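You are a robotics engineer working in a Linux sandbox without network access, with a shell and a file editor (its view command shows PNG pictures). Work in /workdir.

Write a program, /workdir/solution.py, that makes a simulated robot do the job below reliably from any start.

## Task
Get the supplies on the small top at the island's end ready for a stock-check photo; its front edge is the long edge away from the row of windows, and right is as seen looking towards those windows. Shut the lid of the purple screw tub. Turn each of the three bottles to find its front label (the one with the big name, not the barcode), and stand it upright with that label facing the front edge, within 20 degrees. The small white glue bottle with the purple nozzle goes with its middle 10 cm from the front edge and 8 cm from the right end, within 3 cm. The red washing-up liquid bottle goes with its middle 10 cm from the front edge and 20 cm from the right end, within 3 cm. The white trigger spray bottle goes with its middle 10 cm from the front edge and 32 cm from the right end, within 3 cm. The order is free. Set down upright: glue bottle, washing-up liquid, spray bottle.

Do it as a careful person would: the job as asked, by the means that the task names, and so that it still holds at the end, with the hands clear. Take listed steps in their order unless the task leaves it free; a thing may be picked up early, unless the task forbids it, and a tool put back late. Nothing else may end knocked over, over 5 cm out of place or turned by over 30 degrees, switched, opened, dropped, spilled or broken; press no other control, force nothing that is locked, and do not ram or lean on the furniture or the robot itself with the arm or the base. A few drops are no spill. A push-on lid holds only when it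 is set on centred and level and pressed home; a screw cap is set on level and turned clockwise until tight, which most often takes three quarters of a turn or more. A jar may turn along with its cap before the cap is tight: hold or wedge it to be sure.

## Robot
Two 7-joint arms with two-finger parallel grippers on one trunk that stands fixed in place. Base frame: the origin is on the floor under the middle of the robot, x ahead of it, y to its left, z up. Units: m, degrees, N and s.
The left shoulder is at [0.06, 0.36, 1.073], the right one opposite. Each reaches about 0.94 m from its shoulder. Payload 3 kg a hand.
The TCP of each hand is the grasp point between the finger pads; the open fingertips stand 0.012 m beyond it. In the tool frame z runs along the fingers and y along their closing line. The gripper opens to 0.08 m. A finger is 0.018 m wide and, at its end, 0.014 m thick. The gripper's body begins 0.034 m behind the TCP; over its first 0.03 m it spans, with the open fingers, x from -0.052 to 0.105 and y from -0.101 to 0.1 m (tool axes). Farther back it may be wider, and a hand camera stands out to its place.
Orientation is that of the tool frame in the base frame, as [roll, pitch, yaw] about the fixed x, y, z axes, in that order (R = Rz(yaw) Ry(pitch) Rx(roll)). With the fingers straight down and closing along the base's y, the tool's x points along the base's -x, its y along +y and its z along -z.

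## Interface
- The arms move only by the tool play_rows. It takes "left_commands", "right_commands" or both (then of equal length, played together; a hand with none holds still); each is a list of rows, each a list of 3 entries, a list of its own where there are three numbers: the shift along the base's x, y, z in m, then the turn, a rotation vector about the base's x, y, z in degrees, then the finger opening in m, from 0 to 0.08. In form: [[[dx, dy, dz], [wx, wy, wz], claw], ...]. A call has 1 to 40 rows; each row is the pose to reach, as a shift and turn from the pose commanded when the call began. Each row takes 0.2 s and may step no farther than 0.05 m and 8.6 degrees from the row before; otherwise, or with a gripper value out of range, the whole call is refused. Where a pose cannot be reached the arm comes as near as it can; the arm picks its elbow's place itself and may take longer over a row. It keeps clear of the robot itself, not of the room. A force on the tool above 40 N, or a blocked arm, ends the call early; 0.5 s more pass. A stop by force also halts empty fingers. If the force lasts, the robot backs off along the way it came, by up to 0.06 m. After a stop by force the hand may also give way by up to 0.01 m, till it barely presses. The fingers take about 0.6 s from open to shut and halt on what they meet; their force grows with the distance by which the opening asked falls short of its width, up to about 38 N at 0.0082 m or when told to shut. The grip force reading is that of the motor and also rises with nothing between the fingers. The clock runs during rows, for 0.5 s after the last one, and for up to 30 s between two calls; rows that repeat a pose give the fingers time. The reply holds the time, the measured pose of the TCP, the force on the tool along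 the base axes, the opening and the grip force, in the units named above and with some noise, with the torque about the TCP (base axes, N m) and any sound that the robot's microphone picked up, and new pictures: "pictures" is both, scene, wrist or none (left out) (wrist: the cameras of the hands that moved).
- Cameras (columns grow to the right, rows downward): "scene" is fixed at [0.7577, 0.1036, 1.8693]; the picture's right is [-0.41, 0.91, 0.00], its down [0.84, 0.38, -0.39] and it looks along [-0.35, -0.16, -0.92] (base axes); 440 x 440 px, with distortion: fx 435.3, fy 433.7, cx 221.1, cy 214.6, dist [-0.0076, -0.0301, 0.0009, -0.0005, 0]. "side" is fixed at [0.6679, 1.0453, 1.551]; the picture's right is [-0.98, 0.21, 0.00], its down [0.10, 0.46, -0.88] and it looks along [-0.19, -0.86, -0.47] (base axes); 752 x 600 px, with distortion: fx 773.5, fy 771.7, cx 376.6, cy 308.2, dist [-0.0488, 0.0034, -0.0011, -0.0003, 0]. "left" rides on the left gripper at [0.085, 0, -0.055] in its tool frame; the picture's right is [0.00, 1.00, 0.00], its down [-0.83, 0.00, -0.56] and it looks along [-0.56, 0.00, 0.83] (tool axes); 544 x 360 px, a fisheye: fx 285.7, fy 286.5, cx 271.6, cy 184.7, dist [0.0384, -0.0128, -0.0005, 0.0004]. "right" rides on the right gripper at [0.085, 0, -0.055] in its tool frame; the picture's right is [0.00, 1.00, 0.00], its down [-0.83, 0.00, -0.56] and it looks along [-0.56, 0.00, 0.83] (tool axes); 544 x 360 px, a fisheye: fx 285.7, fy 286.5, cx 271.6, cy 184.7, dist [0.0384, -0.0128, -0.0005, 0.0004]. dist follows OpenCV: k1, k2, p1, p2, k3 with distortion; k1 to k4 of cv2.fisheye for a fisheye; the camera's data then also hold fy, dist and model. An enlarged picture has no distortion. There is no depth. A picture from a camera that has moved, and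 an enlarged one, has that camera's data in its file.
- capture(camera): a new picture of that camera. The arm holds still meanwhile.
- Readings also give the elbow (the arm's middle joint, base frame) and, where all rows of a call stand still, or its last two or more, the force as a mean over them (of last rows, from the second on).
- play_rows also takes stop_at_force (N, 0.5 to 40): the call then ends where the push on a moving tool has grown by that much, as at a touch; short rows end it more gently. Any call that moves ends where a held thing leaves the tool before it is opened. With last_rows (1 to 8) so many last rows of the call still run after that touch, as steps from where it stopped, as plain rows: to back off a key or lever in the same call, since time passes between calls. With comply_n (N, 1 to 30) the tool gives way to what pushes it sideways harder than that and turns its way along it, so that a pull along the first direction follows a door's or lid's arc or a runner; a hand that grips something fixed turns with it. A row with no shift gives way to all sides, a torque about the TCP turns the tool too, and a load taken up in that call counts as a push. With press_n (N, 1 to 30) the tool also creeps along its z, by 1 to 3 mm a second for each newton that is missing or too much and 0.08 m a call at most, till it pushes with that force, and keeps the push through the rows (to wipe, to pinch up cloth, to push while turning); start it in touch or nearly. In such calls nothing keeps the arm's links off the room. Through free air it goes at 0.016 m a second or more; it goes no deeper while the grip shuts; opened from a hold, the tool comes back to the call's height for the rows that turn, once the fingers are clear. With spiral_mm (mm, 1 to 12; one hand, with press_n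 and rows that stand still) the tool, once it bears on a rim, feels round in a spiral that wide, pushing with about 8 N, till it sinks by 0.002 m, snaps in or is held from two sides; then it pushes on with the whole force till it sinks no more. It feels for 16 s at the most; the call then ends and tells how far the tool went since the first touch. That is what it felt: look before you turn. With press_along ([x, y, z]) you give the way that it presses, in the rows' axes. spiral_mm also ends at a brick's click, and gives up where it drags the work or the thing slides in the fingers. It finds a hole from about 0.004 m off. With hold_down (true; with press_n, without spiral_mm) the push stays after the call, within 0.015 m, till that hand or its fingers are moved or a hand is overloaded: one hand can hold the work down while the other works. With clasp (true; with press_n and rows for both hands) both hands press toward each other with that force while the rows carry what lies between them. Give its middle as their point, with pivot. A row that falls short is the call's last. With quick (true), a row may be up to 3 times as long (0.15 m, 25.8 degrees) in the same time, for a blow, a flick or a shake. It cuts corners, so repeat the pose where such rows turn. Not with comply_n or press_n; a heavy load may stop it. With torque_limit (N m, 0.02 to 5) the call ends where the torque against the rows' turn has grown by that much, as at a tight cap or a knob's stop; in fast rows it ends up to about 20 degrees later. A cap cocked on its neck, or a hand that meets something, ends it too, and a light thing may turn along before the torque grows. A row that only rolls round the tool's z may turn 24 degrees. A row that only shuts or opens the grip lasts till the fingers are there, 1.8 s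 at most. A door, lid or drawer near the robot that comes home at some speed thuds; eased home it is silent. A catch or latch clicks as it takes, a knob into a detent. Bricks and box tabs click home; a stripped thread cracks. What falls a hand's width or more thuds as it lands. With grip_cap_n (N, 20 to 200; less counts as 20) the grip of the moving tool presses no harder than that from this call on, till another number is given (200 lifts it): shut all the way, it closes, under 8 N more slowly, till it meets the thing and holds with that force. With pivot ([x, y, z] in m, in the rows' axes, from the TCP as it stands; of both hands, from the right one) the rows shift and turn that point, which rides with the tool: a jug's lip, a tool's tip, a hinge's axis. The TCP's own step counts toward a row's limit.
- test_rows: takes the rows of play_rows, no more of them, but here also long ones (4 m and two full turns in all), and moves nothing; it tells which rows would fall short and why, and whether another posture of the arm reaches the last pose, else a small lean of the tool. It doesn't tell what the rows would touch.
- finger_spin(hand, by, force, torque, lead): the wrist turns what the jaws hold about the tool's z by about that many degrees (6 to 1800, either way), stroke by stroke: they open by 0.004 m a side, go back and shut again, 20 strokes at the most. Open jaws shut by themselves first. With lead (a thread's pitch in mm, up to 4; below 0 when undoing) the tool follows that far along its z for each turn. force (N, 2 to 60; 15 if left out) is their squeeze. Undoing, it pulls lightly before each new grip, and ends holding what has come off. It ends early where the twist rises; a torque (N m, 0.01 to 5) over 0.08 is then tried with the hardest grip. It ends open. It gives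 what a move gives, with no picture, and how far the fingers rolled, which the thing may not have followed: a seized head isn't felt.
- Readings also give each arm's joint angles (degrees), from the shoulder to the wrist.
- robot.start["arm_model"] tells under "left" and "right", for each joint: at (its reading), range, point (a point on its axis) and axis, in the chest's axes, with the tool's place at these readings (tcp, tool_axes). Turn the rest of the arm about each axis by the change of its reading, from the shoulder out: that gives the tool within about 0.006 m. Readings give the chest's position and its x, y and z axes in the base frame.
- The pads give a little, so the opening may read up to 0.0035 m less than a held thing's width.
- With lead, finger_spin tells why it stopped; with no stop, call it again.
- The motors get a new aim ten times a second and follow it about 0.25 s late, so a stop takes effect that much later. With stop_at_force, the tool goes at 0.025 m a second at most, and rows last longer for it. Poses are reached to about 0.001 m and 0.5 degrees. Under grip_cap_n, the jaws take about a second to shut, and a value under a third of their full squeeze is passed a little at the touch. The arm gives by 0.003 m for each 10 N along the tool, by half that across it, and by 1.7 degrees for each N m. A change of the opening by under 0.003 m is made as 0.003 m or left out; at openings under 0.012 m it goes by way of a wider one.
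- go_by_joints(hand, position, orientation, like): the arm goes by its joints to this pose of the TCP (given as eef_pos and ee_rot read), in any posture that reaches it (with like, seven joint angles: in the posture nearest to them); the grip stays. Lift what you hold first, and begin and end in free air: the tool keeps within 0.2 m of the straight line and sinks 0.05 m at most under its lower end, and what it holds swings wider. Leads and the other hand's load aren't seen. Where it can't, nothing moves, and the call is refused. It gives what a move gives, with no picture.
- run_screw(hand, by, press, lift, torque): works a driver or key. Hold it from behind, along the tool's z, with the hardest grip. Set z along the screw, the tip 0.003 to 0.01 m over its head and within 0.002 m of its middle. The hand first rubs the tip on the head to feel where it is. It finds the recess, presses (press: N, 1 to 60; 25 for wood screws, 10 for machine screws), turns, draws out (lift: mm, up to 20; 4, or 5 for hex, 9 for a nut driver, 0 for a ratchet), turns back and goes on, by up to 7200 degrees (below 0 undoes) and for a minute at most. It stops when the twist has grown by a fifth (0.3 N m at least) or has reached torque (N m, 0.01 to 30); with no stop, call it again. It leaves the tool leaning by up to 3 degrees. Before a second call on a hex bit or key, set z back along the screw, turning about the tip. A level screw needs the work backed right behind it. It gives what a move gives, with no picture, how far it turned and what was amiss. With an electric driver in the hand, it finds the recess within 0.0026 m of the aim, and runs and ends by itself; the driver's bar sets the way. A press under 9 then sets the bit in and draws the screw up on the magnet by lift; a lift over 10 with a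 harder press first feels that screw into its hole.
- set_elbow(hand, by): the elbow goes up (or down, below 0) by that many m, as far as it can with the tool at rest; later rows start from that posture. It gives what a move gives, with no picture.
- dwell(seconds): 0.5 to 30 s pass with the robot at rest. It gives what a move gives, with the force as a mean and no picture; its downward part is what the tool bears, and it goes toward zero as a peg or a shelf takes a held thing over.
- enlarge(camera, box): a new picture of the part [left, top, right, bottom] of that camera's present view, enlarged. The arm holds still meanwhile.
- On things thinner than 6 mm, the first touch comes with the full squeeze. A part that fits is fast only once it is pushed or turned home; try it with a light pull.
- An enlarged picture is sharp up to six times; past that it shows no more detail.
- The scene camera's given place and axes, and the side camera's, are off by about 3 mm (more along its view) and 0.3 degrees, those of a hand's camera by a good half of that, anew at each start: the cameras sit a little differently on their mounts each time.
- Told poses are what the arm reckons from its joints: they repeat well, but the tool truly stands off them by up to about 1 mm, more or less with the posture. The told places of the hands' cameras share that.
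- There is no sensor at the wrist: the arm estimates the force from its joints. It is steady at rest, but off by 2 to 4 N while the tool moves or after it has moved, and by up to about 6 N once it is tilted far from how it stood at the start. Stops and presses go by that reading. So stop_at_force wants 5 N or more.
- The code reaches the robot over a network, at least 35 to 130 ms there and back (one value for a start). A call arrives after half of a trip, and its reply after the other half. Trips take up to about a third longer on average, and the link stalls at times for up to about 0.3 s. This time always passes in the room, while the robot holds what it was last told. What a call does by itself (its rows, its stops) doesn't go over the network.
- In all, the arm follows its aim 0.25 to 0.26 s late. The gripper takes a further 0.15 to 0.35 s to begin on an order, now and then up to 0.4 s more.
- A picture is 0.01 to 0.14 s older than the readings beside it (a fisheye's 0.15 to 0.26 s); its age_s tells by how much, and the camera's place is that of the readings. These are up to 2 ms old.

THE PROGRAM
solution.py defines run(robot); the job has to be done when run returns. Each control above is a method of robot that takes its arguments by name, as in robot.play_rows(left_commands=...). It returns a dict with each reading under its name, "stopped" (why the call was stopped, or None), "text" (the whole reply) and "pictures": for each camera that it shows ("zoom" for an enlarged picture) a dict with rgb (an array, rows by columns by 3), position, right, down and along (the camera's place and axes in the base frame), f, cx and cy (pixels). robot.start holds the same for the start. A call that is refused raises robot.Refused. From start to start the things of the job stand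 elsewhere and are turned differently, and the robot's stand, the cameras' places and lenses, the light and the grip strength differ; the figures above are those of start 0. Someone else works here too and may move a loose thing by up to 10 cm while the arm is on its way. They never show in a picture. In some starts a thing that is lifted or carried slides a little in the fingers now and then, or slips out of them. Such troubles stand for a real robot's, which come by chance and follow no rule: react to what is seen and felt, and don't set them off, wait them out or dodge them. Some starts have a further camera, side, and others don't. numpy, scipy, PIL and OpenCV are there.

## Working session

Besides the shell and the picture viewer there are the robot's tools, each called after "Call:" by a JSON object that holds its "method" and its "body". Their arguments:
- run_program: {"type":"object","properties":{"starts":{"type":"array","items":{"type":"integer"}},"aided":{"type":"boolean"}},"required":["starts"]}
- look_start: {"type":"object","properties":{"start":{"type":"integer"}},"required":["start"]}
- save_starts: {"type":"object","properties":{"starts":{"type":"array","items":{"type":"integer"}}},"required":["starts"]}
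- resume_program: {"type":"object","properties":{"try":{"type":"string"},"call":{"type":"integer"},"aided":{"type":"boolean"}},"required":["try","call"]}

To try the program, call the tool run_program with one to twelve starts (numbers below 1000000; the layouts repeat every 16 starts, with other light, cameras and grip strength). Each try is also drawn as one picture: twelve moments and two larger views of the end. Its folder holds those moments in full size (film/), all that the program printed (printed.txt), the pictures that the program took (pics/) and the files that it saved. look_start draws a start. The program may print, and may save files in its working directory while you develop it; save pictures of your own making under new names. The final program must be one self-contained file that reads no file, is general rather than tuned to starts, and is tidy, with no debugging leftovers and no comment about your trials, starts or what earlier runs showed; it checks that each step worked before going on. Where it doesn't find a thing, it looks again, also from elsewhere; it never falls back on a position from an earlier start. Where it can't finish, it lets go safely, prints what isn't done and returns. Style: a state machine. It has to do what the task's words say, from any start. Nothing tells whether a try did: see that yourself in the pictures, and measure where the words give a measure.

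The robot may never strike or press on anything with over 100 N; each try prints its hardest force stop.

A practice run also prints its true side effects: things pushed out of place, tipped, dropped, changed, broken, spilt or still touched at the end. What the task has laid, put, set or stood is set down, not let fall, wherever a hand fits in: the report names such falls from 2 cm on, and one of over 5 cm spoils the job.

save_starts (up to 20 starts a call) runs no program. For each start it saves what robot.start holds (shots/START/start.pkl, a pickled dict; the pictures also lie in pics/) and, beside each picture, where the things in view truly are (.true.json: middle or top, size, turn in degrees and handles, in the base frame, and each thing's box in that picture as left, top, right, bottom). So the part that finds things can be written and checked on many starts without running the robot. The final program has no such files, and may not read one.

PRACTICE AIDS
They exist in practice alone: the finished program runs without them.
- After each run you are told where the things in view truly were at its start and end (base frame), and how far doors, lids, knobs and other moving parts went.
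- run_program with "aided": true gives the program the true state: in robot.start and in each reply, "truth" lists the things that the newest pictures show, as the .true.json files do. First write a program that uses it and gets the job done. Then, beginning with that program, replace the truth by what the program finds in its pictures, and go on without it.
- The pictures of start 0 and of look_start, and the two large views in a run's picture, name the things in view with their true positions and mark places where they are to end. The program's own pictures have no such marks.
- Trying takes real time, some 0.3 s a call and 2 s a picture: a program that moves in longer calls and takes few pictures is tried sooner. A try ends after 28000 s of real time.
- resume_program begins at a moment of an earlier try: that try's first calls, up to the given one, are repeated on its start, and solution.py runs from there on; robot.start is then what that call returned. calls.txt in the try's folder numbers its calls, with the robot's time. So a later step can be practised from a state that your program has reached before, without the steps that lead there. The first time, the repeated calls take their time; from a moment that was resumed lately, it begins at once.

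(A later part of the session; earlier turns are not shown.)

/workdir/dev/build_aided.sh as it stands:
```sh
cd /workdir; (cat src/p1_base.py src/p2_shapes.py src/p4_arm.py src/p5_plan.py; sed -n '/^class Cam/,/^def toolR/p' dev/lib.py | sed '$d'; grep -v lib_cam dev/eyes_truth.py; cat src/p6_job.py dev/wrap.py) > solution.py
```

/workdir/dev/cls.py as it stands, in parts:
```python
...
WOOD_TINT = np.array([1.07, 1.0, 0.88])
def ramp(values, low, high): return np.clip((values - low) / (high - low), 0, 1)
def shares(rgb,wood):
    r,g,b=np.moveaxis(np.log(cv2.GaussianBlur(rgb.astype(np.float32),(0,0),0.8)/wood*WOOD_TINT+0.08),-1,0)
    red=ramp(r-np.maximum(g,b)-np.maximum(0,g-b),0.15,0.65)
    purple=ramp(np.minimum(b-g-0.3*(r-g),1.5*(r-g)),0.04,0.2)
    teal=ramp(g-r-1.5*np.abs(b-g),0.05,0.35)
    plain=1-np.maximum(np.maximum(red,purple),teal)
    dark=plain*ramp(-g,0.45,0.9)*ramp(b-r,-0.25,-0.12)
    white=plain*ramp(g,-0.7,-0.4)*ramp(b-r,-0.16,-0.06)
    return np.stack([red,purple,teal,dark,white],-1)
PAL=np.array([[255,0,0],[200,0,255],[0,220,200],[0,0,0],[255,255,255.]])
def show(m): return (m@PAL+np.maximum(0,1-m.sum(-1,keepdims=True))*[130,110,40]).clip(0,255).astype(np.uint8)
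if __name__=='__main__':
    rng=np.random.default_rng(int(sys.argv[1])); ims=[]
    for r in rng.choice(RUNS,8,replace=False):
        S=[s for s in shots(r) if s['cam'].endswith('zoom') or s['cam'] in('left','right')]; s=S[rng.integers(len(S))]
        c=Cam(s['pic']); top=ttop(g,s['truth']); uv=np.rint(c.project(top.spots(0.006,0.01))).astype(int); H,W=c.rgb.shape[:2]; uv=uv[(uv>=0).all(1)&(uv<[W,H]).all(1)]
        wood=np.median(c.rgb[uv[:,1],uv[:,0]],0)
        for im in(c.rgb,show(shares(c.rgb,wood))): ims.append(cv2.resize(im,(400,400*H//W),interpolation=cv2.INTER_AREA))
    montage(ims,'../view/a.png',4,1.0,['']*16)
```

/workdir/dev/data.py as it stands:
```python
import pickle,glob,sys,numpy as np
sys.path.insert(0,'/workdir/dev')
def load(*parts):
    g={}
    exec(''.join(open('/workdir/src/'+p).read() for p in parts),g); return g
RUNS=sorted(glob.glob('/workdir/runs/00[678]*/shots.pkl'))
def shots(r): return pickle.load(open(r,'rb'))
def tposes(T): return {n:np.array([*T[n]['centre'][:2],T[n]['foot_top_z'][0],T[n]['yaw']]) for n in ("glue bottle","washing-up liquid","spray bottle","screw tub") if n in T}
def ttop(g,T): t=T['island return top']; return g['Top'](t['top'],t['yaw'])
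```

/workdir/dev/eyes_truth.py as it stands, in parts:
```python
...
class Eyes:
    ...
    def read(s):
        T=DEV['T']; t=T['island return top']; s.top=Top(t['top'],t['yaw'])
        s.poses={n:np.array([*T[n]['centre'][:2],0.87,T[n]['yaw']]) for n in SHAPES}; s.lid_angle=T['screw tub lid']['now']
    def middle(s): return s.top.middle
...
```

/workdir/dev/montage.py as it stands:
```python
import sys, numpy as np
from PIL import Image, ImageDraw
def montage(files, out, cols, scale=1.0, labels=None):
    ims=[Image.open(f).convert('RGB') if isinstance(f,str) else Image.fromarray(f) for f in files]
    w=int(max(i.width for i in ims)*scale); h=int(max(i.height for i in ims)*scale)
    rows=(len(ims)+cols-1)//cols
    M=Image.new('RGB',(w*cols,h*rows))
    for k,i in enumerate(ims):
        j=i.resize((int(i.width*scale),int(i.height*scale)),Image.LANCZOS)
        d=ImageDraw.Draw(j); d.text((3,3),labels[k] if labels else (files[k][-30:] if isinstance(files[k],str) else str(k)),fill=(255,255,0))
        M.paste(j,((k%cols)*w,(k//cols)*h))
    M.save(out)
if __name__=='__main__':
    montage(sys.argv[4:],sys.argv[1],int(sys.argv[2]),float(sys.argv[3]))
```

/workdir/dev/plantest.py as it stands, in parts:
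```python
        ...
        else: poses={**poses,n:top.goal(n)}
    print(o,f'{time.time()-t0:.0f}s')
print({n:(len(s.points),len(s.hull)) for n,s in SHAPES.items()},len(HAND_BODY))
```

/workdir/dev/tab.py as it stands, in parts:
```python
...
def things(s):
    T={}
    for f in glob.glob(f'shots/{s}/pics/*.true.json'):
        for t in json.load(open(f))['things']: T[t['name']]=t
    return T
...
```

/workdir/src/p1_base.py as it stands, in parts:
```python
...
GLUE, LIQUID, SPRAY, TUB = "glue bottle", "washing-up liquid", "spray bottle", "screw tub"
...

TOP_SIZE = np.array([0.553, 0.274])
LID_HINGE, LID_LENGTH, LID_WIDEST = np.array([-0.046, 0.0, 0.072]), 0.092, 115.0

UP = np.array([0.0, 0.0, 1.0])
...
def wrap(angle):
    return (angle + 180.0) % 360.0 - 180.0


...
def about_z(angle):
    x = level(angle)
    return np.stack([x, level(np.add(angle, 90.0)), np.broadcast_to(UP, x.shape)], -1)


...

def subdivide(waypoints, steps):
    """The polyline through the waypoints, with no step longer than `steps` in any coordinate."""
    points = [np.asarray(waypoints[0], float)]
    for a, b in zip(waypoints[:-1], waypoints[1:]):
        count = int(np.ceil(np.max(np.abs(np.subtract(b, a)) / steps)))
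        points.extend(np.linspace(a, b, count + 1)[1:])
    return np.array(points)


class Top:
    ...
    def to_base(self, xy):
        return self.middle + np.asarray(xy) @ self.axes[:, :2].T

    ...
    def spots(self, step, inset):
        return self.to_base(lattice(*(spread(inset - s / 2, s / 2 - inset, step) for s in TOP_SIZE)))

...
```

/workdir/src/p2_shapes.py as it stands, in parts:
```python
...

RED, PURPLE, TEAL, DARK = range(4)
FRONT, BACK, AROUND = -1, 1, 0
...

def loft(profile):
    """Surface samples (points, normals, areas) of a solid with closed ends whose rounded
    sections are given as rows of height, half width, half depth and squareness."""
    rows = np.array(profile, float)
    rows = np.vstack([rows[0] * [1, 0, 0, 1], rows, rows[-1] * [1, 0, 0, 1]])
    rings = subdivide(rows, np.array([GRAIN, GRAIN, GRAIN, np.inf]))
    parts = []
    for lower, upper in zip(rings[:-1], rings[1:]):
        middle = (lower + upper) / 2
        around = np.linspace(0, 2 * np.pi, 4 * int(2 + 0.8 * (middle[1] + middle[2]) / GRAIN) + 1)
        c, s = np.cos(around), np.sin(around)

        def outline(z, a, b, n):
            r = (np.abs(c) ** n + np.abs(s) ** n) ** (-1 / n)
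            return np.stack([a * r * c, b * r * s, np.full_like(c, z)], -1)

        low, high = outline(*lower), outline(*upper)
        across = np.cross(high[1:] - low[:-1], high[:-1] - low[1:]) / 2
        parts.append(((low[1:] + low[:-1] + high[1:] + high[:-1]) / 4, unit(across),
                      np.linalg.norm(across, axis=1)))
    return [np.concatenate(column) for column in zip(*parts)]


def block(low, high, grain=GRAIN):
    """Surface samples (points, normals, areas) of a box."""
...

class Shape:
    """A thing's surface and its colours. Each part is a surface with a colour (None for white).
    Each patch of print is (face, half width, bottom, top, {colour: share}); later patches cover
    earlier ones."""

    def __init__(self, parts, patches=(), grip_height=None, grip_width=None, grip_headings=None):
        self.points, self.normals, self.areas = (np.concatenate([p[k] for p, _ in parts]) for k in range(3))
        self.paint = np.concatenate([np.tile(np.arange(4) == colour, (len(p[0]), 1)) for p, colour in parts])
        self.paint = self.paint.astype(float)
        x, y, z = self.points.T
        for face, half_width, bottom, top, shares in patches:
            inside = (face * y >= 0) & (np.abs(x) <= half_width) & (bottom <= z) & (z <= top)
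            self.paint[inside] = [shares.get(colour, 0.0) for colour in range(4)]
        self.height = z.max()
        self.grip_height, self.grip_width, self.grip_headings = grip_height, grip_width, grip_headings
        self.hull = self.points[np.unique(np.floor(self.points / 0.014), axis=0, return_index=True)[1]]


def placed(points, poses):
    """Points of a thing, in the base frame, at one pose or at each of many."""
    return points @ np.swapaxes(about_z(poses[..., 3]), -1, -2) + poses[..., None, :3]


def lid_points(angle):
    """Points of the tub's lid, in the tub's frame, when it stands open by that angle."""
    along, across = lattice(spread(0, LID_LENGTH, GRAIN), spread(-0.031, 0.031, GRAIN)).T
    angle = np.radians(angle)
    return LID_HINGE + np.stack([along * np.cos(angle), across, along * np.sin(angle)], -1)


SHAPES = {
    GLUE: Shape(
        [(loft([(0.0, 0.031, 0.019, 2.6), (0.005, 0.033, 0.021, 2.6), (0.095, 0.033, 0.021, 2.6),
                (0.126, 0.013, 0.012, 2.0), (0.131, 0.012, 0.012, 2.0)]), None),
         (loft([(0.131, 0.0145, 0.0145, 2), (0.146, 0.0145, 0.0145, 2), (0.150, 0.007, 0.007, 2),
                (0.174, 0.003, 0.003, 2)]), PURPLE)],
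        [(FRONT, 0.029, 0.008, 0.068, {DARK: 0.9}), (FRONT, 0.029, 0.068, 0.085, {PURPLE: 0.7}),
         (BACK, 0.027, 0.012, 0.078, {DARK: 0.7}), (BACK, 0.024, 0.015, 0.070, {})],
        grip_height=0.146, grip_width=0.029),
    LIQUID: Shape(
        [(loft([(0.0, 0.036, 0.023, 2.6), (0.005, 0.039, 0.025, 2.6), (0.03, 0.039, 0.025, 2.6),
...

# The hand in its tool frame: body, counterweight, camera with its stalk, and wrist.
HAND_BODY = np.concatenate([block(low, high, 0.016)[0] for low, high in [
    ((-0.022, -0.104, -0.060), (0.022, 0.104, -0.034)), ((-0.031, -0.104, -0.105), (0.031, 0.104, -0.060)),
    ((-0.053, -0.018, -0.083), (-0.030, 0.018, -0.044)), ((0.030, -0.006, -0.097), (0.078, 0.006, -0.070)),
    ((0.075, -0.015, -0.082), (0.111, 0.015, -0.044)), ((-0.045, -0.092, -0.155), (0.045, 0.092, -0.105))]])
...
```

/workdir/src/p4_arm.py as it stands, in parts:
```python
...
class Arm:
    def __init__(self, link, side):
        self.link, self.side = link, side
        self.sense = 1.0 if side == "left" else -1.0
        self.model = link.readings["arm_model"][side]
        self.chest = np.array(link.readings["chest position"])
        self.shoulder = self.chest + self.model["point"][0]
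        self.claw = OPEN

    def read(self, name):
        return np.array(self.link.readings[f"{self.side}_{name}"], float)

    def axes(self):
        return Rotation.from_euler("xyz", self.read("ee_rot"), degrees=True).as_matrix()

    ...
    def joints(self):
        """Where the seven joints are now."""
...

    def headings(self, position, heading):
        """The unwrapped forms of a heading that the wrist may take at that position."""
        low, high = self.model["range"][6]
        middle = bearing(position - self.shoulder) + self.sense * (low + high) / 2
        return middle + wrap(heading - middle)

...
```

View /workdir/view/a.png

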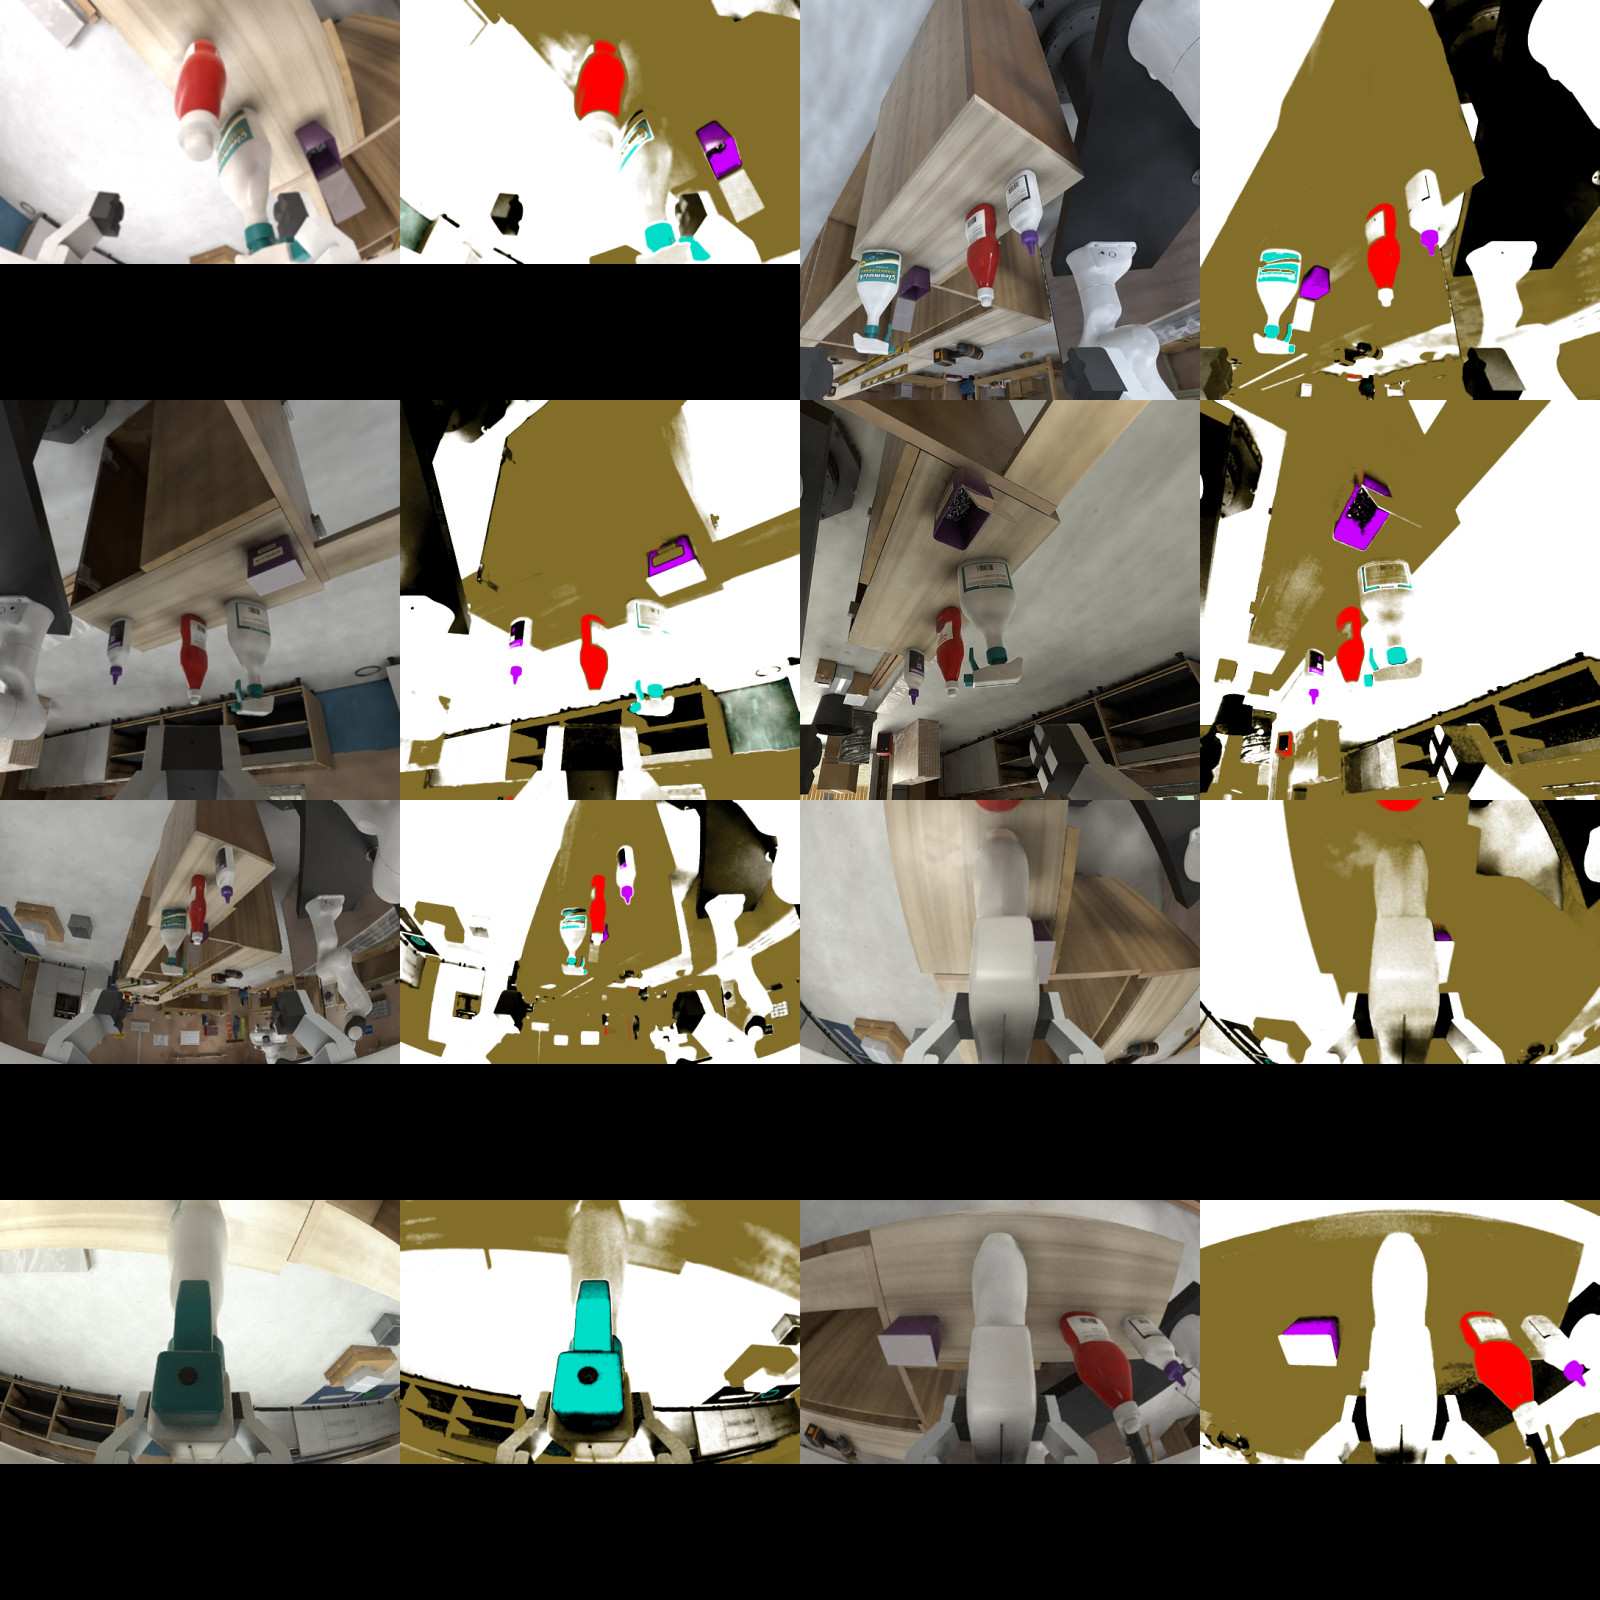

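```bash
cd /workdir; python - <<'E'
import re
s=open('src/p2_shapes.py').read()
a=s.index('RED, PURPLE'); b=s.index('def loft')
s=s[:a]+'''COLOURS = RED, PURPLE, TEAL, DARK, WHITE = np.eye(5, dtype=np.float32)
FRONT, BACK = -1, 1
GRAIN = 0.003


'''+s[b:]
a=s.index('class Shape'); b=s.index('# The hand in its tool frame')
s=s[:a]+'''class Shape:
    """A thing's surface and colours. Each part is a surface and its colour. Each patch of print
    is (face, half width, bottom, top, colour); later patches cover earlier ones."""

    def __init__(self, parts, patches=(), grip_height=None, grip_width=None, grip_headings=None):
        self.points, self.normals, self.areas = (np.concatenate([p[k] for p, _ in parts]) for k in range(3))
        self.paint = np.concatenate([np.tile(colour, (len(p[0]), 1)) for p, colour in parts])
        x, y, z = self.points.T
        for face, half_width, bottom, top, colour in patches:
            self.paint[(face * y >= 0) & (np.abs(x) <= half_width) & (bottom <= z) & (z <= top)] = colour
        self.grip_height, self.grip_width, self.grip_headings = grip_height, grip_width, grip_headings
        self.hull = self.points[self.thinned(0.014)]

    def thinned(self, spacing):
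        """The indices of samples that lie about that far apart."""
        return np.unique(np.floor(self.points / spacing), axis=0, return_index=True)[1]


def placed(points, poses):
    """Points of a thing, in the base frame, at one pose or at each of many."""
    return points @ np.swapaxes(about_z(poses[..., 3]), -1, -2) + poses[..., None, :3]


def tub_with_lid(angle):
    points, normals, areas = loft([(0.0, 0.041, 0.027, 8), (0.070, 0.046, 0.031, 8)])
    wall = normals[:, 2] < 0.5
    parts = [((points[wall], normals[wall], areas[wall]), 0.8 * PURPLE + 0.2 * DARK)]
    if angle:
        parts.append(((points[~wall], normals[~wall], areas[~wall]), 0.65 * PURPLE + 0.3 * DARK))
    points, normals, areas = block((0.0, -0.031, 0.0), (0.092, 0.031, 0.002))
    swing = Rotation.from_euler("y", -angle, degrees=True)
    parts.append(((swing.apply(points) + LID_HINGE, swing.apply(normals), areas), (0.5 if angle else 0.8) * WHITE))
    return Shape(parts, [(FRONT, 0.029, 0.026, 0.048, 0.2 * DARK), (FRONT, 0.017, 0.011, 0.022, 0.2 * DARK)])


SHAPES = {
    GLUE: Shape(
        [(loft([(0.0, 0.031, 0.019, 2.6), (0.005, 0.033, 0.021, 2.6), (0.095, 0.033, 0.021, 2.6),
                (0.126, 0.013, 0.012, 2.0), (0.131, 0.012, 0.012, 2.0)]), 0.8 * WHITE),
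         (loft([(0.131, 0.0145, 0.0145, 2), (0.146, 0.0145, 0.0145, 2), (0.150, 0.008, 0.008, 2),
                (0.174, 0.0035, 0.0035, 2)]), PURPLE)],
        [(FRONT, 0.029, 0.013, 0.072, 0.85 * DARK), (FRONT, 0.029, 0.072, 0.088, 0.7 * PURPLE),
         (BACK, 0.029, 0.068, 0.076, 0.3 * DARK + 0.3 * WHITE)],
        grip_height=0.146, grip_width=0.029),
    LIQUID: Shape(
        [(loft([(0.0, 0.036, 0.023, 2.6), (0.005, 0.039, 0.025, 2.6), (0.03, 0.039, 0.025, 2.6),
                (0.065, 0.034, 0.022, 2.6), (0.105, 0.039, 0.025, 2.6), (0.128, 0.039, 0.025, 2.6),
                (0.193, 0.013, 0.013, 2.0)]), RED),
         (loft([(0.193, 0.015, 0.015, 2), (0.209, 0.015, 0.015, 2), (0.211, 0.0095, 0.0095, 2),
                (0.224, 0.009, 0.009, 2)]), 0.9 * WHITE)],
        [(FRONT, 0.031, 0.049, 0.102, 0.5 * WHITE), (FRONT, 0.019, 0.030, 0.058, 0.5 * RED),
         (BACK, 0.030, 0.022, 0.092, 0.7 * WHITE)],
        grip_height=0.201, grip_width=0.030),
    SPRAY: Shape(
        [(loft([(0.0, 0.050, 0.027, 2.6), (0.005, 0.0525, 0.029, 2.6), (0.10, 0.0525, 0.029, 2.6),
                (0.18, 0.0135, 0.0135, 2.0), (0.207, 0.0135, 0.0135, 2.0)]), 0.8 * WHITE),
         (loft([(0.207, 0.016, 0.016, 2), (0.226, 0.016, 0.016, 2), (0.227, 0.011, 0.011, 2),
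                (0.237, 0.011, 0.011, 2)]), TEAL),
         (block((-0.040, -0.012, 0.240), (0.036, 0.012, 0.268)), 0.9 * WHITE),
         (block((-0.058, -0.008, 0.249), (-0.040, 0.008, 0.265)), TEAL),
         (block((-0.044, -0.005, 0.202), (-0.035, 0.005, 0.242)), 0.8 * TEAL)],
        [(FRONT, 0.046, 0.012, 0.099, 0.7 * TEAL), (FRONT, 0.046, 0.064, 0.092, 0.4 * TEAL),
         (BACK, 0.045, 0.077, 0.085, 0.5 * TEAL)],
        grip_height=0.253, grip_width=0.024, grip_headings=(0.0, 180.0)),
    TUB: tub_with_lid(105.0),
}
SHUT_TUB = tub_with_lid(0.0)

'''+s[b:]
open('src/p2_shapes.py','w').write(s)
s=open('src/p1_base.py').read()
s=s.replace('''TOP_SIZE = np.array([0.553, 0.274])
LID_HINGE, LID_LENGTH, LID_WIDEST = np.array([-0.046, 0.0, 0.072]), 0.092, 115.0
''','''TOP_SIZE, WORKTOP_HEIGHT = np.array([0.553, 0.274]), 0.87
LID_HINGE = np.array([-0.046, 0.0, 0.071])
''')
s=s.replace('''def subdivide(''','''def ramp(values, low, high):
    return np.clip((values - low) / (high - low), 0.0, 1.0)


def climb(score, start, steps, halvings=3):
    """The nearest maximum of a function that scores many candidates at once, and its score."""
    moves = np.array([m for m in itertools.product((0, -1, 1), repeat=len(start)) if np.count_nonzero(m) <= 2])
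    best, steps = np.array(start, float), np.array(steps, float)
    for _ in range(halvings + 1):
        for _ in range(8):
            scores = score(best + moves * steps)
            choice = np.argmax(scores)
            best = best + moves[choice] * steps
            if choice == 0:
                break
        steps = steps / 2
    return best, scores[choice]


def subdivide(''')
open('src/p1_base.py','w').write(s)
E
cat > src/p3_view.py <<'E'


# ---------------------------------------------------------------------------------- pictures

WOOD_TINT = np.array([1.07, 1.0, 0.88], np.float32)


class Camera:
    def __init__(self, picture):
        self.place = np.array(picture["position"], float)
        self.axes = Rotation.from_matrix(np.transpose([picture[k] for k in ("right", "down", "along")])).as_matrix()
        self.focus = float(picture["f"]), float(picture.get("fy", picture["f"]))
        self.centre = float(picture["cx"]), float(picture["cy"])
        self.distortion = [float(k) for k in picture.get("dist", [])]
        self.fisheye = picture.get("model") == "fisheye"
        self.height, self.width = picture["rgb"].shape[:2]

    def project(self, points):
        """Columns, rows and distances of points. What lies behind the camera lands far outside."""
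        x, y, z = np.moveaxis(((points - self.place) @ self.axes).astype(np.float32), -1, 0)
        across = np.sqrt(x * x + y * y) + 1e-9
        if self.fisheye:
            angle = np.arctan2(across, z)
            scale = angle * np.polyval([*self.distortion[::-1], 1.0], np.minimum(angle * angle, 2.5)) / across
        else:
            scale = 1 / np.maximum(z, 1e-3)
            if self.distortion:
                k1, k2, _, _, k3 = self.distortion
                scale = scale * np.polyval([k3, k2, k1, 1.0], np.minimum((across * scale) ** 2, 1.0))
        return (self.centre[0] + self.focus[0] * scale * x, self.centre[1] + self.focus[1] * scale * y,
                np.sqrt(across * across + z * z))

    def box_around(self, points):
        """The square part of the picture that best holds these points."""
        pixels = np.stack(self.project(points)[:2], -1).clip(0, [self.width, self.height])
        half = np.clip(np.ptp(pixels, axis=0).max() / 2, 40, min(self.width, self.height) / 2)
        middle = np.clip((pixels.min(0) + pixels.max(0)) / 2, half, [self.width - half, self.height - half])
        return [int(edge) for edge in (*(middle - half), *(middle + half))]


class View(Camera):
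    """A picture, read as the share of each model colour in each pixel. `trust` is its weight
    beside other views, and `robot` holds balls (x, y, z, radius) that cover the robot's parts."""

    def __init__(self, picture, trust, robot):
        super().__init__(picture)
        self.rgb = cv2.GaussianBlur(picture["rgb"].astype(np.float32), (0, 0), 0.8)
        self.trust = trust
        self.robot_depth = self.depth_of(robot[np.linalg.norm(robot[:, :3] - self.place, axis=1) > robot[:, 3] + 0.04])
        self.over_top = np.zeros((self.height, self.width), np.uint8)
        self.read_colours(1.2 * WOOD_TINT * self.rgb.mean((0, 1)) / [1.05, 1.0, 0.93])

    def lookup(self, image, points):
        """What the image holds at the points, their distances, and which of them are in the frame."""
        columns, rows, distances = self.project(points)
        inside = (columns >= 0) & (columns < self.width - 1) & (rows >= 0) & (rows < self.height - 1)
        index = np.where(inside, np.rint(rows) * self.width + np.rint(columns), 0).astype(np.intp)
        return image.reshape(-1, *image.shape[2:]).take(index, axis=0), distances, inside

    def depth_of(self, balls):
        """For each pixel, the distance to the nearest of the balls that covers it."""
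        depth = np.full((self.height, self.width), np.inf, np.float32)
        balls = balls[(balls[:, :3] - self.place) @ self.axes[:, 2] > 0.01]
        columns, rows, distances = self.project(balls[:, :3])
        radii = self.focus[0] * balls[:, 3] / distances
        for k in np.argsort(-distances):
            cv2.circle(depth, (round(columns[k]), round(rows[k])), round(radii[k]), float(distances[k]), -1)
        return depth

    def read_colours(self, wood):
        """Sorts the pixels by colour, with the colour of the top's wood as the standard."""
        r, g, b = np.moveaxis(np.log(self.rgb * (WOOD_TINT / wood).astype(np.float32) + 0.08), -1, 0)
        red = ramp(r - np.maximum(g, b) - np.maximum(g - b, 0), 0.15, 0.65)
        purple = ramp(np.minimum(b - g - 0.3 * (r - g), 1.5 * (r - g)), 0.04, 0.2)
        teal = ramp(g - r - 1.5 * np.abs(b - g), 0.05, 0.35)
        plain = 1 - np.max([red, purple, teal], axis=0)
        dark = plain * ramp(-g, 0.45, 0.9) * ramp(b - r, -0.25, -0.12)
        white = plain * ramp(g, -0.7, -0.4) * ramp(b - r, -0.16, -0.06)
        self.shares = np.stack([red, purple, teal, dark, white], -1)
        self.wood = plain * ramp(r - b, 0.06, 0.16)

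    def balance(self, spots):
        """Takes the standard for the colours from spots that mostly show the top's wood."""
        depths, distances, inside = self.lookup(self.robot_depth, spots)
        colours = self.lookup(self.rgb, spots)[0][inside & (depths > distances)]
        if len(colours) > 30:
            self.read_colours(np.median(colours, axis=0))

    def frame(self, top):
        """Notes which pixels have the top behind them, and balances the colours by it."""
        corners = top.to_base(TOP_SIZE / 2 * [(-1, -1), (1, -1), (1, 1), (-1, 1), (-1, -1)])
        outline = np.stack(self.project(subdivide(corners, 0.02))[:2], -1)
        self.over_top[:] = 0
        cv2.fillPoly(self.over_top, [np.rint(outline).astype(np.int32)], 1)
        self.balance(top.spots(0.01, 0.015))
        return self


class Search:
    """Looks for one shape in some views, given the (shape, pose) of the other things.

    The score of a pose is the visible area of the shape, counted as far as the pictures show its
    colours there, less the area where they don't. A colour that the background could have just as
    well can count against a pose but not for it."""

    def __init__(self, views, others):
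        self.views, self.layers = views, []
        for view in views:
            depth = view.robot_depth
            telling = np.ones_like(view.shares)
            telling[(view.over_top == 0) | np.isfinite(depth)] *= 1 - WHITE
            for shape, pose in others:
                cover = view.depth_of(np.insert(placed(shape.hull, pose), 3, 0.009, axis=1))
                telling[np.isfinite(cover)] *= shape.paint.max(0) < 0.3
                depth = np.minimum(depth, cover)
            self.layers.append(np.dstack([view.shares, telling, depth]))

    def areas(self, shape, turns, shifts, samples, near=None):
        """For each view and pose: the score, and the part of the visible area that is not white."""
        points = shape.points[samples] @ np.swapaxes(turns, -1, -2) + shifts[:, None]
        normals = (shape.normals[samples] * shape.areas[samples, None]) @ np.swapaxes(turns, -1, -2)
        paint = shape.paint[samples]
        vivid = np.sum((paint * (1 - WHITE)) ** 2, axis=1)
        scale = shape.areas.sum() / shape.areas[samples].sum()
        results = []
        for view, layers in zip(self.views, self.layers):
            found, distances, inside = view.lookup(layers, points)
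            visible = np.maximum(np.einsum("pnk,pnk->pn", normals, view.place - points), 0) / distances
            visible *= scale * (inside & (distances < found[..., 10]))
            if near is not None:
                visible *= (np.linalg.norm(near - view.place) / distances) ** 2
            gain = np.minimum(paint * (2 * found[..., :5] - paint), found[..., 5:10])
            results.append([np.einsum("pnk,pn->p", gain, visible), np.einsum("pnk,k,pn->p", gain, 1 - WHITE, visible),
                            visible @ vivid])
        return np.array(results)

    def score(self, shape, turns, shifts, samples, near=None):
        trust = np.array([view.trust for view in self.views])
        batches = np.array_split(np.arange(len(turns)), 1 + len(turns) * len(shape.points[samples]) // 60000)
        return np.concatenate([trust @ self.areas(shape, turns[k], shifts[k], samples, near)[:, 0] for k in batches])

    def standing(self, shape, poses, samples, near=None):
        return self.score(shape, about_z(poses[:, 3]), poses[:, :3], samples, near)

    def refine(self, shape, pose, steps=(0.004, 0.004, 8.0), every=2, halvings=3):
        """The best pose near the given one, and its score."""
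        near = pose[:3] + shape.points.mean(0)
        best, score = climb(lambda tries: self.standing(shape, np.insert(tries, 2, pose[2], axis=1),
                                                        slice(None, None, every), near),
                            np.delete(pose, 2), steps, halvings)
        return np.insert(best, 2, pose[2]), score

    def best_spots(self, shape, spots, count):
        """The few spots, well apart, at which the shape's vivid parts fit best."""
        vivid = np.flatnonzero(shape.paint @ (RED + PURPLE + TEAL) > 0.3)
        samples = vivid[np.linspace(0, len(vivid) - 1, 48).astype(int)]
        scores = np.max([self.standing(shape, np.insert(spots, 3, yaw, axis=1), samples)
                         for yaw in range(0, 360, 90)], axis=0)
        for _ in range(count):
            spot = spots[np.argmax(scores)]
            scores[np.linalg.norm(spots - spot, axis=1) < 0.04] = -np.inf
            yield spot

    def find(self, shape, spots):
        """The best pose at any of the spots, its score, and its lead over the best other facing."""
        yaws = np.arange(0, 360, 20.0)
        rough = []
        for spot in self.best_spots(shape, spots, 3):
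            poses = np.insert(np.tile(spot, (len(yaws), 1)), 3, yaws, axis=1)
            pose = poses[np.argmax(self.standing(shape, poses, slice(None, None, 7)))]
            rough.append(self.refine(shape, pose, (0.008, 0.008, 15.0), 7, 1))
        pose = max(rough, key=lambda fit: fit[1])[0]
        poses = pose + np.outer(yaws, [0, 0, 0, 1])
        scores = self.standing(shape, poses, slice(None, None, 3))
        first = np.argmax(scores)
        second = np.argmax(np.where(np.abs(wrap(yaws - yaws[first])) > 70, scores, -np.inf))
        fits = sorted((self.refine(shape, poses[k], every=3, halvings=1) for k in (first, second)), key=lambda fit: -fit[1])
        apart = abs(wrap(fits[0][0][3] - fits[1][0][3])) > 30
        lead = fits[0][1] - (fits[1][1] if apart else scores[second])
        return *self.refine(shape, fits[0][0], (0.002, 0.002, 4.0), halvings=2), lead
E
python - <<'E'
s=open('/workdir/src/p4_arm.py').read()
s=s.replace('''    def headings(self''','''    def balls(self):
        """Balls (x, y, z, radius) that cover the arm, the hand and the fingers."""
        half = float(self.read("opening")) / 2
        fingers = [(x, side * (half + out), z, radius) for x in (-0.004, 0.004) for side in (-1, 1)
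                   for out, z, radius in ((0.007, 0.006, 0.008), (0.007, -0.004, 0.008), (0.011, -0.013, 0.010),
                                          (0.018, -0.022, 0.012), (0.026, -0.030, 0.012))]
        hand = np.vstack([np.insert(HAND_BODY, 3, 0.011, axis=1), fingers])
        hand[:, :3] = hand[:, :3] @ self.axes().T + self.read("eef_pos")
        flange = self.read("eef_pos") - 0.17 * self.axes()[:, 2]
        links = subdivide([self.shoulder - 0.3 * UP, *self.joints()[[1, 3, 5, 6]], flange], 0.03)
        return np.vstack([hand, np.insert(links, 3, 0.07, axis=1)])

    def headings(self''')
open('/workdir/src/p4_arm.py','w').write(s)
E
cat >> dev/data.py <<'E'
class FakeLink:
    def __init__(s,readings): s.readings=readings
def mkview(g,s):
    link=FakeLink(s['readings']); balls=np.vstack([g['Arm'](link,h).balls() for h in('left','right')])
    wrist=s['cam'].split('_')[0] in('left','right')
    return g['View'](s['pic'],1.0 if wrist else 0.4,balls)
PARTS=('p1_base.py','p2_shapes.py','p3_view.py','p4_arm.py')
E
cat > dev/t_mask.py <<'E'
from data import *
from montage import montage
import cv2
g=load(*PARTS)
S=shots(RUNS[-1]); ims=[]
for k in [0,1,3,5,7,10,11]+[k for k,s in enumerate(S) if s['tag'].startswith('heldfar')][:5]:
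    s=S[k]; v=mkview(g,s).frame(ttop(g,s['truth'])); im=s['pic']['rgb'].copy(); m=np.isfinite(v.robot_depth); im[m]=im[m]*0.7+[0,70,0]
    cs,_=cv2.findContours(v.over_top,cv2.RETR_LIST,cv2.CHAIN_APPROX_NONE); cv2.drawContours(im,cs,-1,(0,0,255))
    ims.append(cv2.resize(im,(400,400*im.shape[0]//im.shape[1]),interpolation=cv2.INTER_AREA))
montage(ims,'../view/a.png',4,1.0,['']*16)
E
cd dev; python t_mask.py
```

```text
(no output)
```

View /workdir/view/a.png

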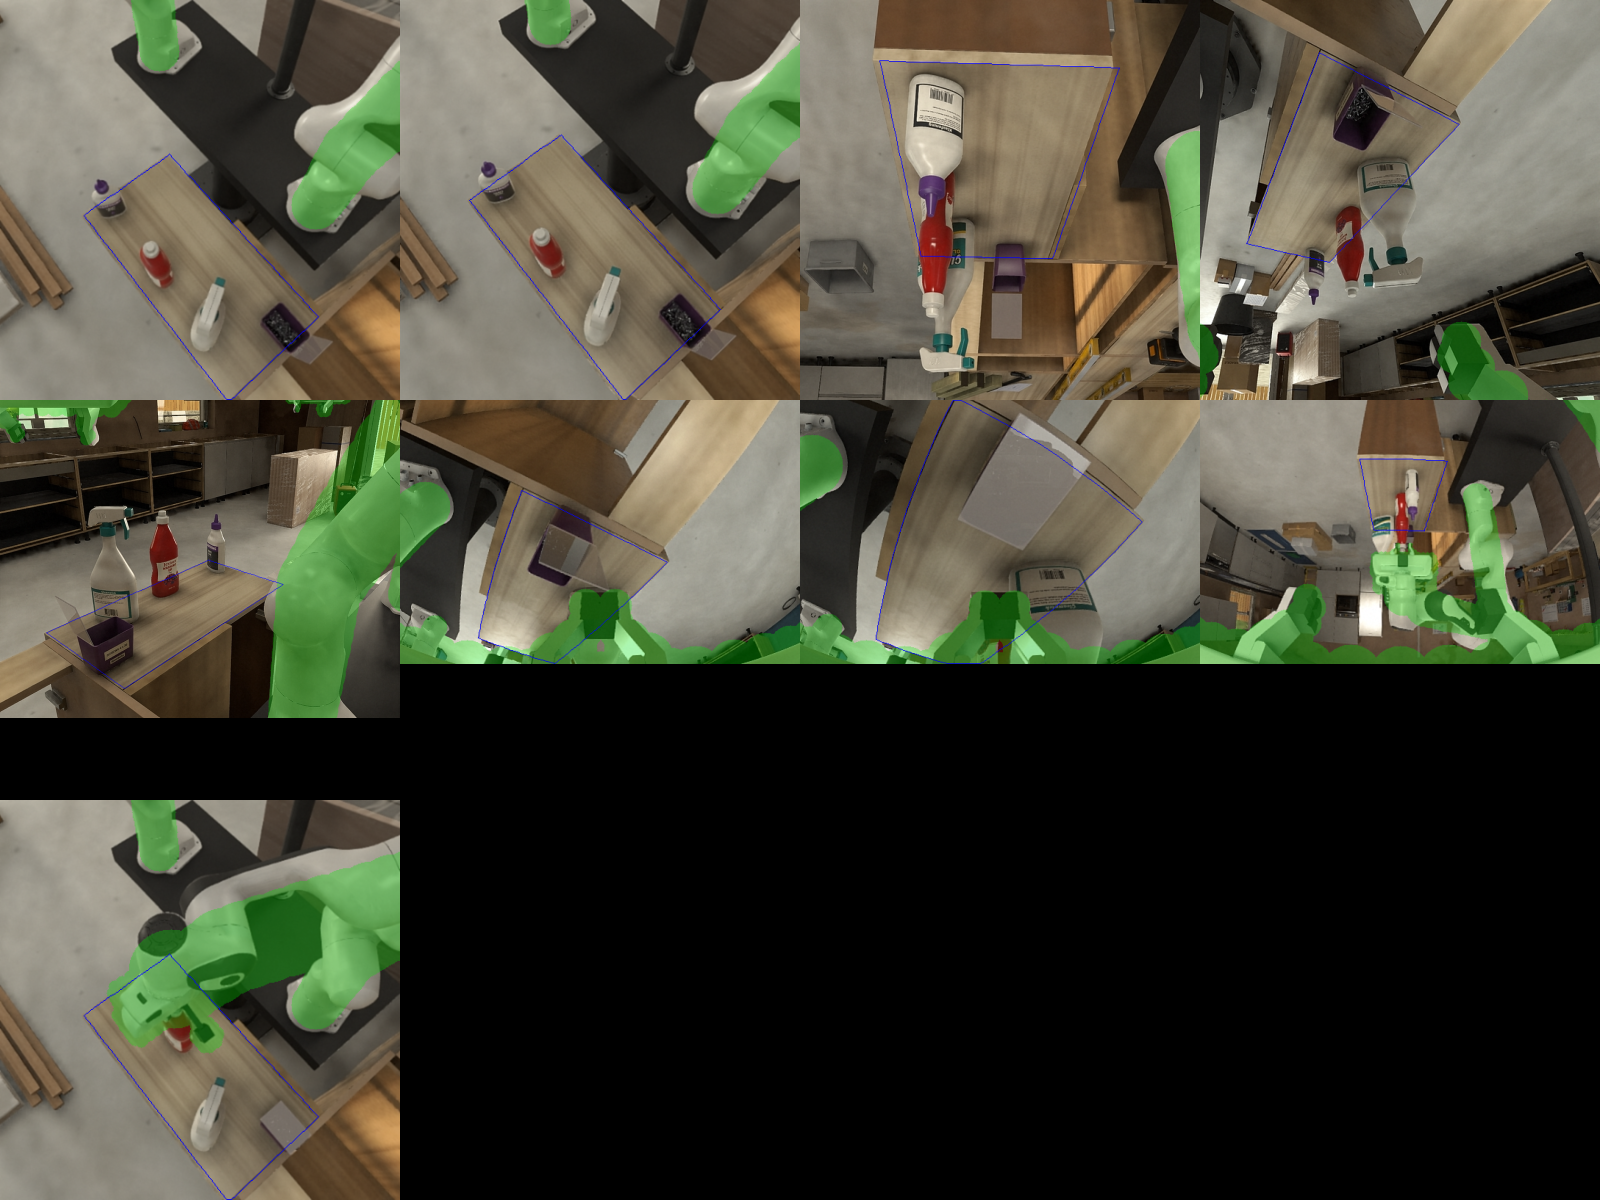

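```bash
cd /workdir/dev; python - <<'E'
from data import *
S=shots(RUNS[-1]); m=S[0]['readings']['arm_model']['left']; print(np.array(m['point']).round(3),m['at'],m['tcp'])
E
cat > t_find.py <<'E'
from data import *
import time
g=load(*PARTS); globals().update({k:v for k,v in g.items() if not k.startswith('__')})
def job(r):
    S=shots(r); out=[]
    for n in sorted({s['n'] for s in S}):
        if n not in (1,3,5): continue
        ss=[s for s in S if s['n']==n and s['tag']=='survey' and s['cam'].endswith('zoom') and s['cam']!='side_zoom']
        T=ss[-1]['truth']; top=ttop(g,T); P=tposes(T)
        if max(T[k]['tilt'] for k in P)>2: continue
        t0=time.time(); V=[mkview(g,s).frame(top) for s in ss]
        sh=dict(SHAPES); 
        if T['screw tub lid']['now']<5: sh[TUB]=SHUT_TUB
        E={}; line=''
        for name in (LIQUID,SPRAY,TUB,GLUE):
            se=Search(V,[(sh[k],p) for k,p in E.items() if k!=name]); E[name],sc,lead=se.find(sh[name],top.spots(0.012,0.02))
        for name in (LIQUID,SPRAY,TUB,GLUE):
            se=Search(V,[(sh[k],p) for k,p in E.items() if k!=name]); E[name],sc,lead=se.find(sh[name],E[name][None,:3])
            A=se.areas(sh[name],about_z(E[name][None,3]),E[name][None,:3],slice(None))[...,0]
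            d=E[name]-P[name]; out.append((name,*d[:2]*1000,wrap(d[3]),lead*1e4,A[:,1].sum()/A[:,2].sum()))
            line+=f" | {name[:4]} {d[0]*1000:4.1f} {d[1]*1000:4.1f} {wrap(d[3]):4.0f} L{lead*1e4:3.0f} q{A[:,1].sum()/A[:,2].sum():.2f}"
        print(r[14:25],n,line,f'{time.time()-t0:.0f}s',flush=True)
    return out
if __name__=='__main__':
    from multiprocessing import Pool
    R=sum(Pool(2).map(job,RUNS[int(sys.argv[1]):int(sys.argv[2])]),[])
    for name in SHAPES:
        A=np.array([r[1:] for r in R if r[0]==name]); print(name,'pos',np.percentile(np.hypot(A[:,0],A[:,1]),[50,90,100]).round(1),'yaw',np.percentile(abs(A[:,2]),[50,90,100]).round(1),'lead',np.percentile(A[:,3],[0,10,50]).round(1),'q',np.percentile(A[:,4],[0,10,50]).round(2))
E
export OMP_NUM_THREADS=1 OPENBLAS_NUM_THREADS=1; time python t_find.py 6 12
```

```text
[[ 0.06   0.36   0.   ]
 [ 0.06   0.36   0.   ]
 [-0.092  0.28   0.266]
 [-0.033  0.317  0.31 ]
 [ 0.304  0.516  0.345]
 [ 0.304  0.516  0.345]
 [ 0.38   0.561  0.238]] [-27.68, -32.85, -3.39, 129.83, -1.87, 82.92, -30.36] [0.3797, 0.5611, 0.1381]
008_start10 1  | wash  3.1  4.8    2 L 10 q0.51 | spra  5.4  4.0    2 L 20 q0.03 | scre  4.8 -1.5   -3 L  8 q0.46 | glue  1.1  6.9    1 L 29 q0.39 2s
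008_start1/ 1  | wash  1.7  2.8    2 L 17 q0.59 | spra  4.2  1.9   -0 L 40 q0.21 | scre  3.5  0.2   -2 L 21 q0.58 | glue  2.9  3.1    4 L 20 q0.59 2s
008_start10 3  | wash  1.1  4.9    0 L 24 q0.52 | spra  3.9  3.5   -0 L 28 q0.15 | scre  4.6  1.3   -2 L  5 q0.38 | glue  1.5  6.6   -1 L 23 q0.41 2s
008_start1/ 3  | wash  1.7  2.5    2 L 21 q0.59 | spra  3.2  1.5    2 L 50 q0.22 | scre  2.0  3.1    2 L  7 q0.11 | glue  2.0  4.6    0 L 28 q0.57 2s
008_start10 5  | wash  1.1  4.9    8 L 23 q0.50 | spra  3.4  2.6   12 L 14 q-0.31 | scre  0.3  6.5   -0 L  6 q-0.30 | glue  1.5  6.1   -0 L 15 q0.37 2s
008_start1/ 5  | wash  2.3  4.6    1 L 27 q0.63 | spra  0.7  0.3   -2 L 43 q-0.03 | scre -0.1  5.1   -2 L  8 q0.04 | glue  2.0  3.6    0 L 24 q0.53 2s
008_start12 1  | wash -3.4 -3.8    6 L 36 q0.50 | spra  0.1 -3.8    4 L 27 q0.16 | scre -4.3 -2.6   -3 L  9 q0.55 | glue  1.8 -1.0    4 L 14 q0.41 2s
008_start13 1  | wash -2.3  3.1    0 L 17 q0.53 | spra -0.6  2.5    6 L 23 q0.10 | scre  1.0 -3.3   -8 L  8 q0.38 | glue -1.7  3.0    6 L 31 q0.74 2s
008_start12 3  | wash -1.7 -3.4    8 L 23 q0.56 | spra  0.3 -3.4    2 L 38 q0.26 | scre  1.5 -8.8   -2 L  8 q0.53 | glue -2.5  0.6    6 L 32 q0.57 2s
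008_start13 3  | wash -3.4  5.4    0 L 28 q0.55 | spra -1.7  7.3    8 L 24 q0.15 | scre -3.5  1.7   -2 L 13 q0.28 | glue -1.8  5.8   -4 L 28 q0.57 2s
008_start12 5  | wash -1.7 -0.9    6 L 21 q0.55 | spra -3.5 -0.9    2 L 17 q-0.17 | scre -3.0 -2.3   -1 L  7 q0.00 | glue -1.5  2.1    5 L 17 q0.47 2s
008_start13 5  | wash -2.4  4.4   -0 L 27 q0.53 | spra  1.7  2.3   16 L 12 q-0.27 | scre -3.6  4.1   -1 L  5 q-0.38 | glue -1.5  4.1   -2 L 14 q0.39 2s
008_start14 1  | wash -1.8 -0.7   -2 L 20 q0.62 | spra  1.3 -1.5   -1 L 45 q-0.05 | scre  0.3 -1.5   -1 L 15 q0.62 | glue -0.2  0.5    0 L 29 q0.52 2s
008_start16 1  | wash  1.5  0.1    4 L 35 q0.50 | spra  1.9 -3.5    2 L 16 q-0.06 | scre -0.8 -4.3   -6 L  8 q0.45 | glue  1.4 -0.4    0 L 19 q0.51 2s
008_start14 3  | wash -0.3 -0.2    2 L 27 q0.63 | spra  2.3 -2.5    0 L 47 q-0.05 | scre -2.4  2.4   -0 L  8 q0.15 | glue -0.5  3.1    0 L 37 q0.65 2s
008_start16 3  | wash  0.5 -0.4    1 L 34 q0.48 | spra  1.5 -1.6    2 L 18 q-0.04 | scre -1.8 -0.1   -2 L  7 q-0.17 | glue -0.5  2.6    4 L 32 q0.49 2s
008_start14 5  | wash -0.7  1.1    0 L 26 q0.63 | spra -0.7 -3.1    0 L 31 q0.06 | scre -8.9 -0.1   -2 L 11 q0.02 | glue -1.5 -0.4    0 L 14 q0.47 2s
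008_start16 5  | wash  0.3 -0.4    2 L 21 q0.48 | spra  8.5 -10.7   20 L  6 q-0.30 | scre -108.3 -149.1 -168 L  0 q-0.97 | glue  1.5  0.6    9 L 12 q0.20 2s
glue bottle pos [3.3 6.5 7. ] yaw [1.5 6.5 9. ] lead [12.  13.9 23.9] q [0.2  0.38 0.5 ]
washing-up liquid pos [3.5 5.3 6.4] yaw [1.5 6.8 8.5] lead [10.  17.3 23.7] q [0.48 0.49 0.54]
spray bottle pos [ 3.6  7.  13.7] yaw [ 2.2 12.7 19.5] lead [ 5.9 13.  25.7] q [-0.31 -0.28 -0.  ]
screw tub pos [  4.6   8.9 184.3] yaw [  1.5   7.1 168.5] lead [0.1 5.2 7.8] q [-0.97 -0.32  0.22]
real	0m18.426s
user	0m35.188s
sys	0m0.710s
```

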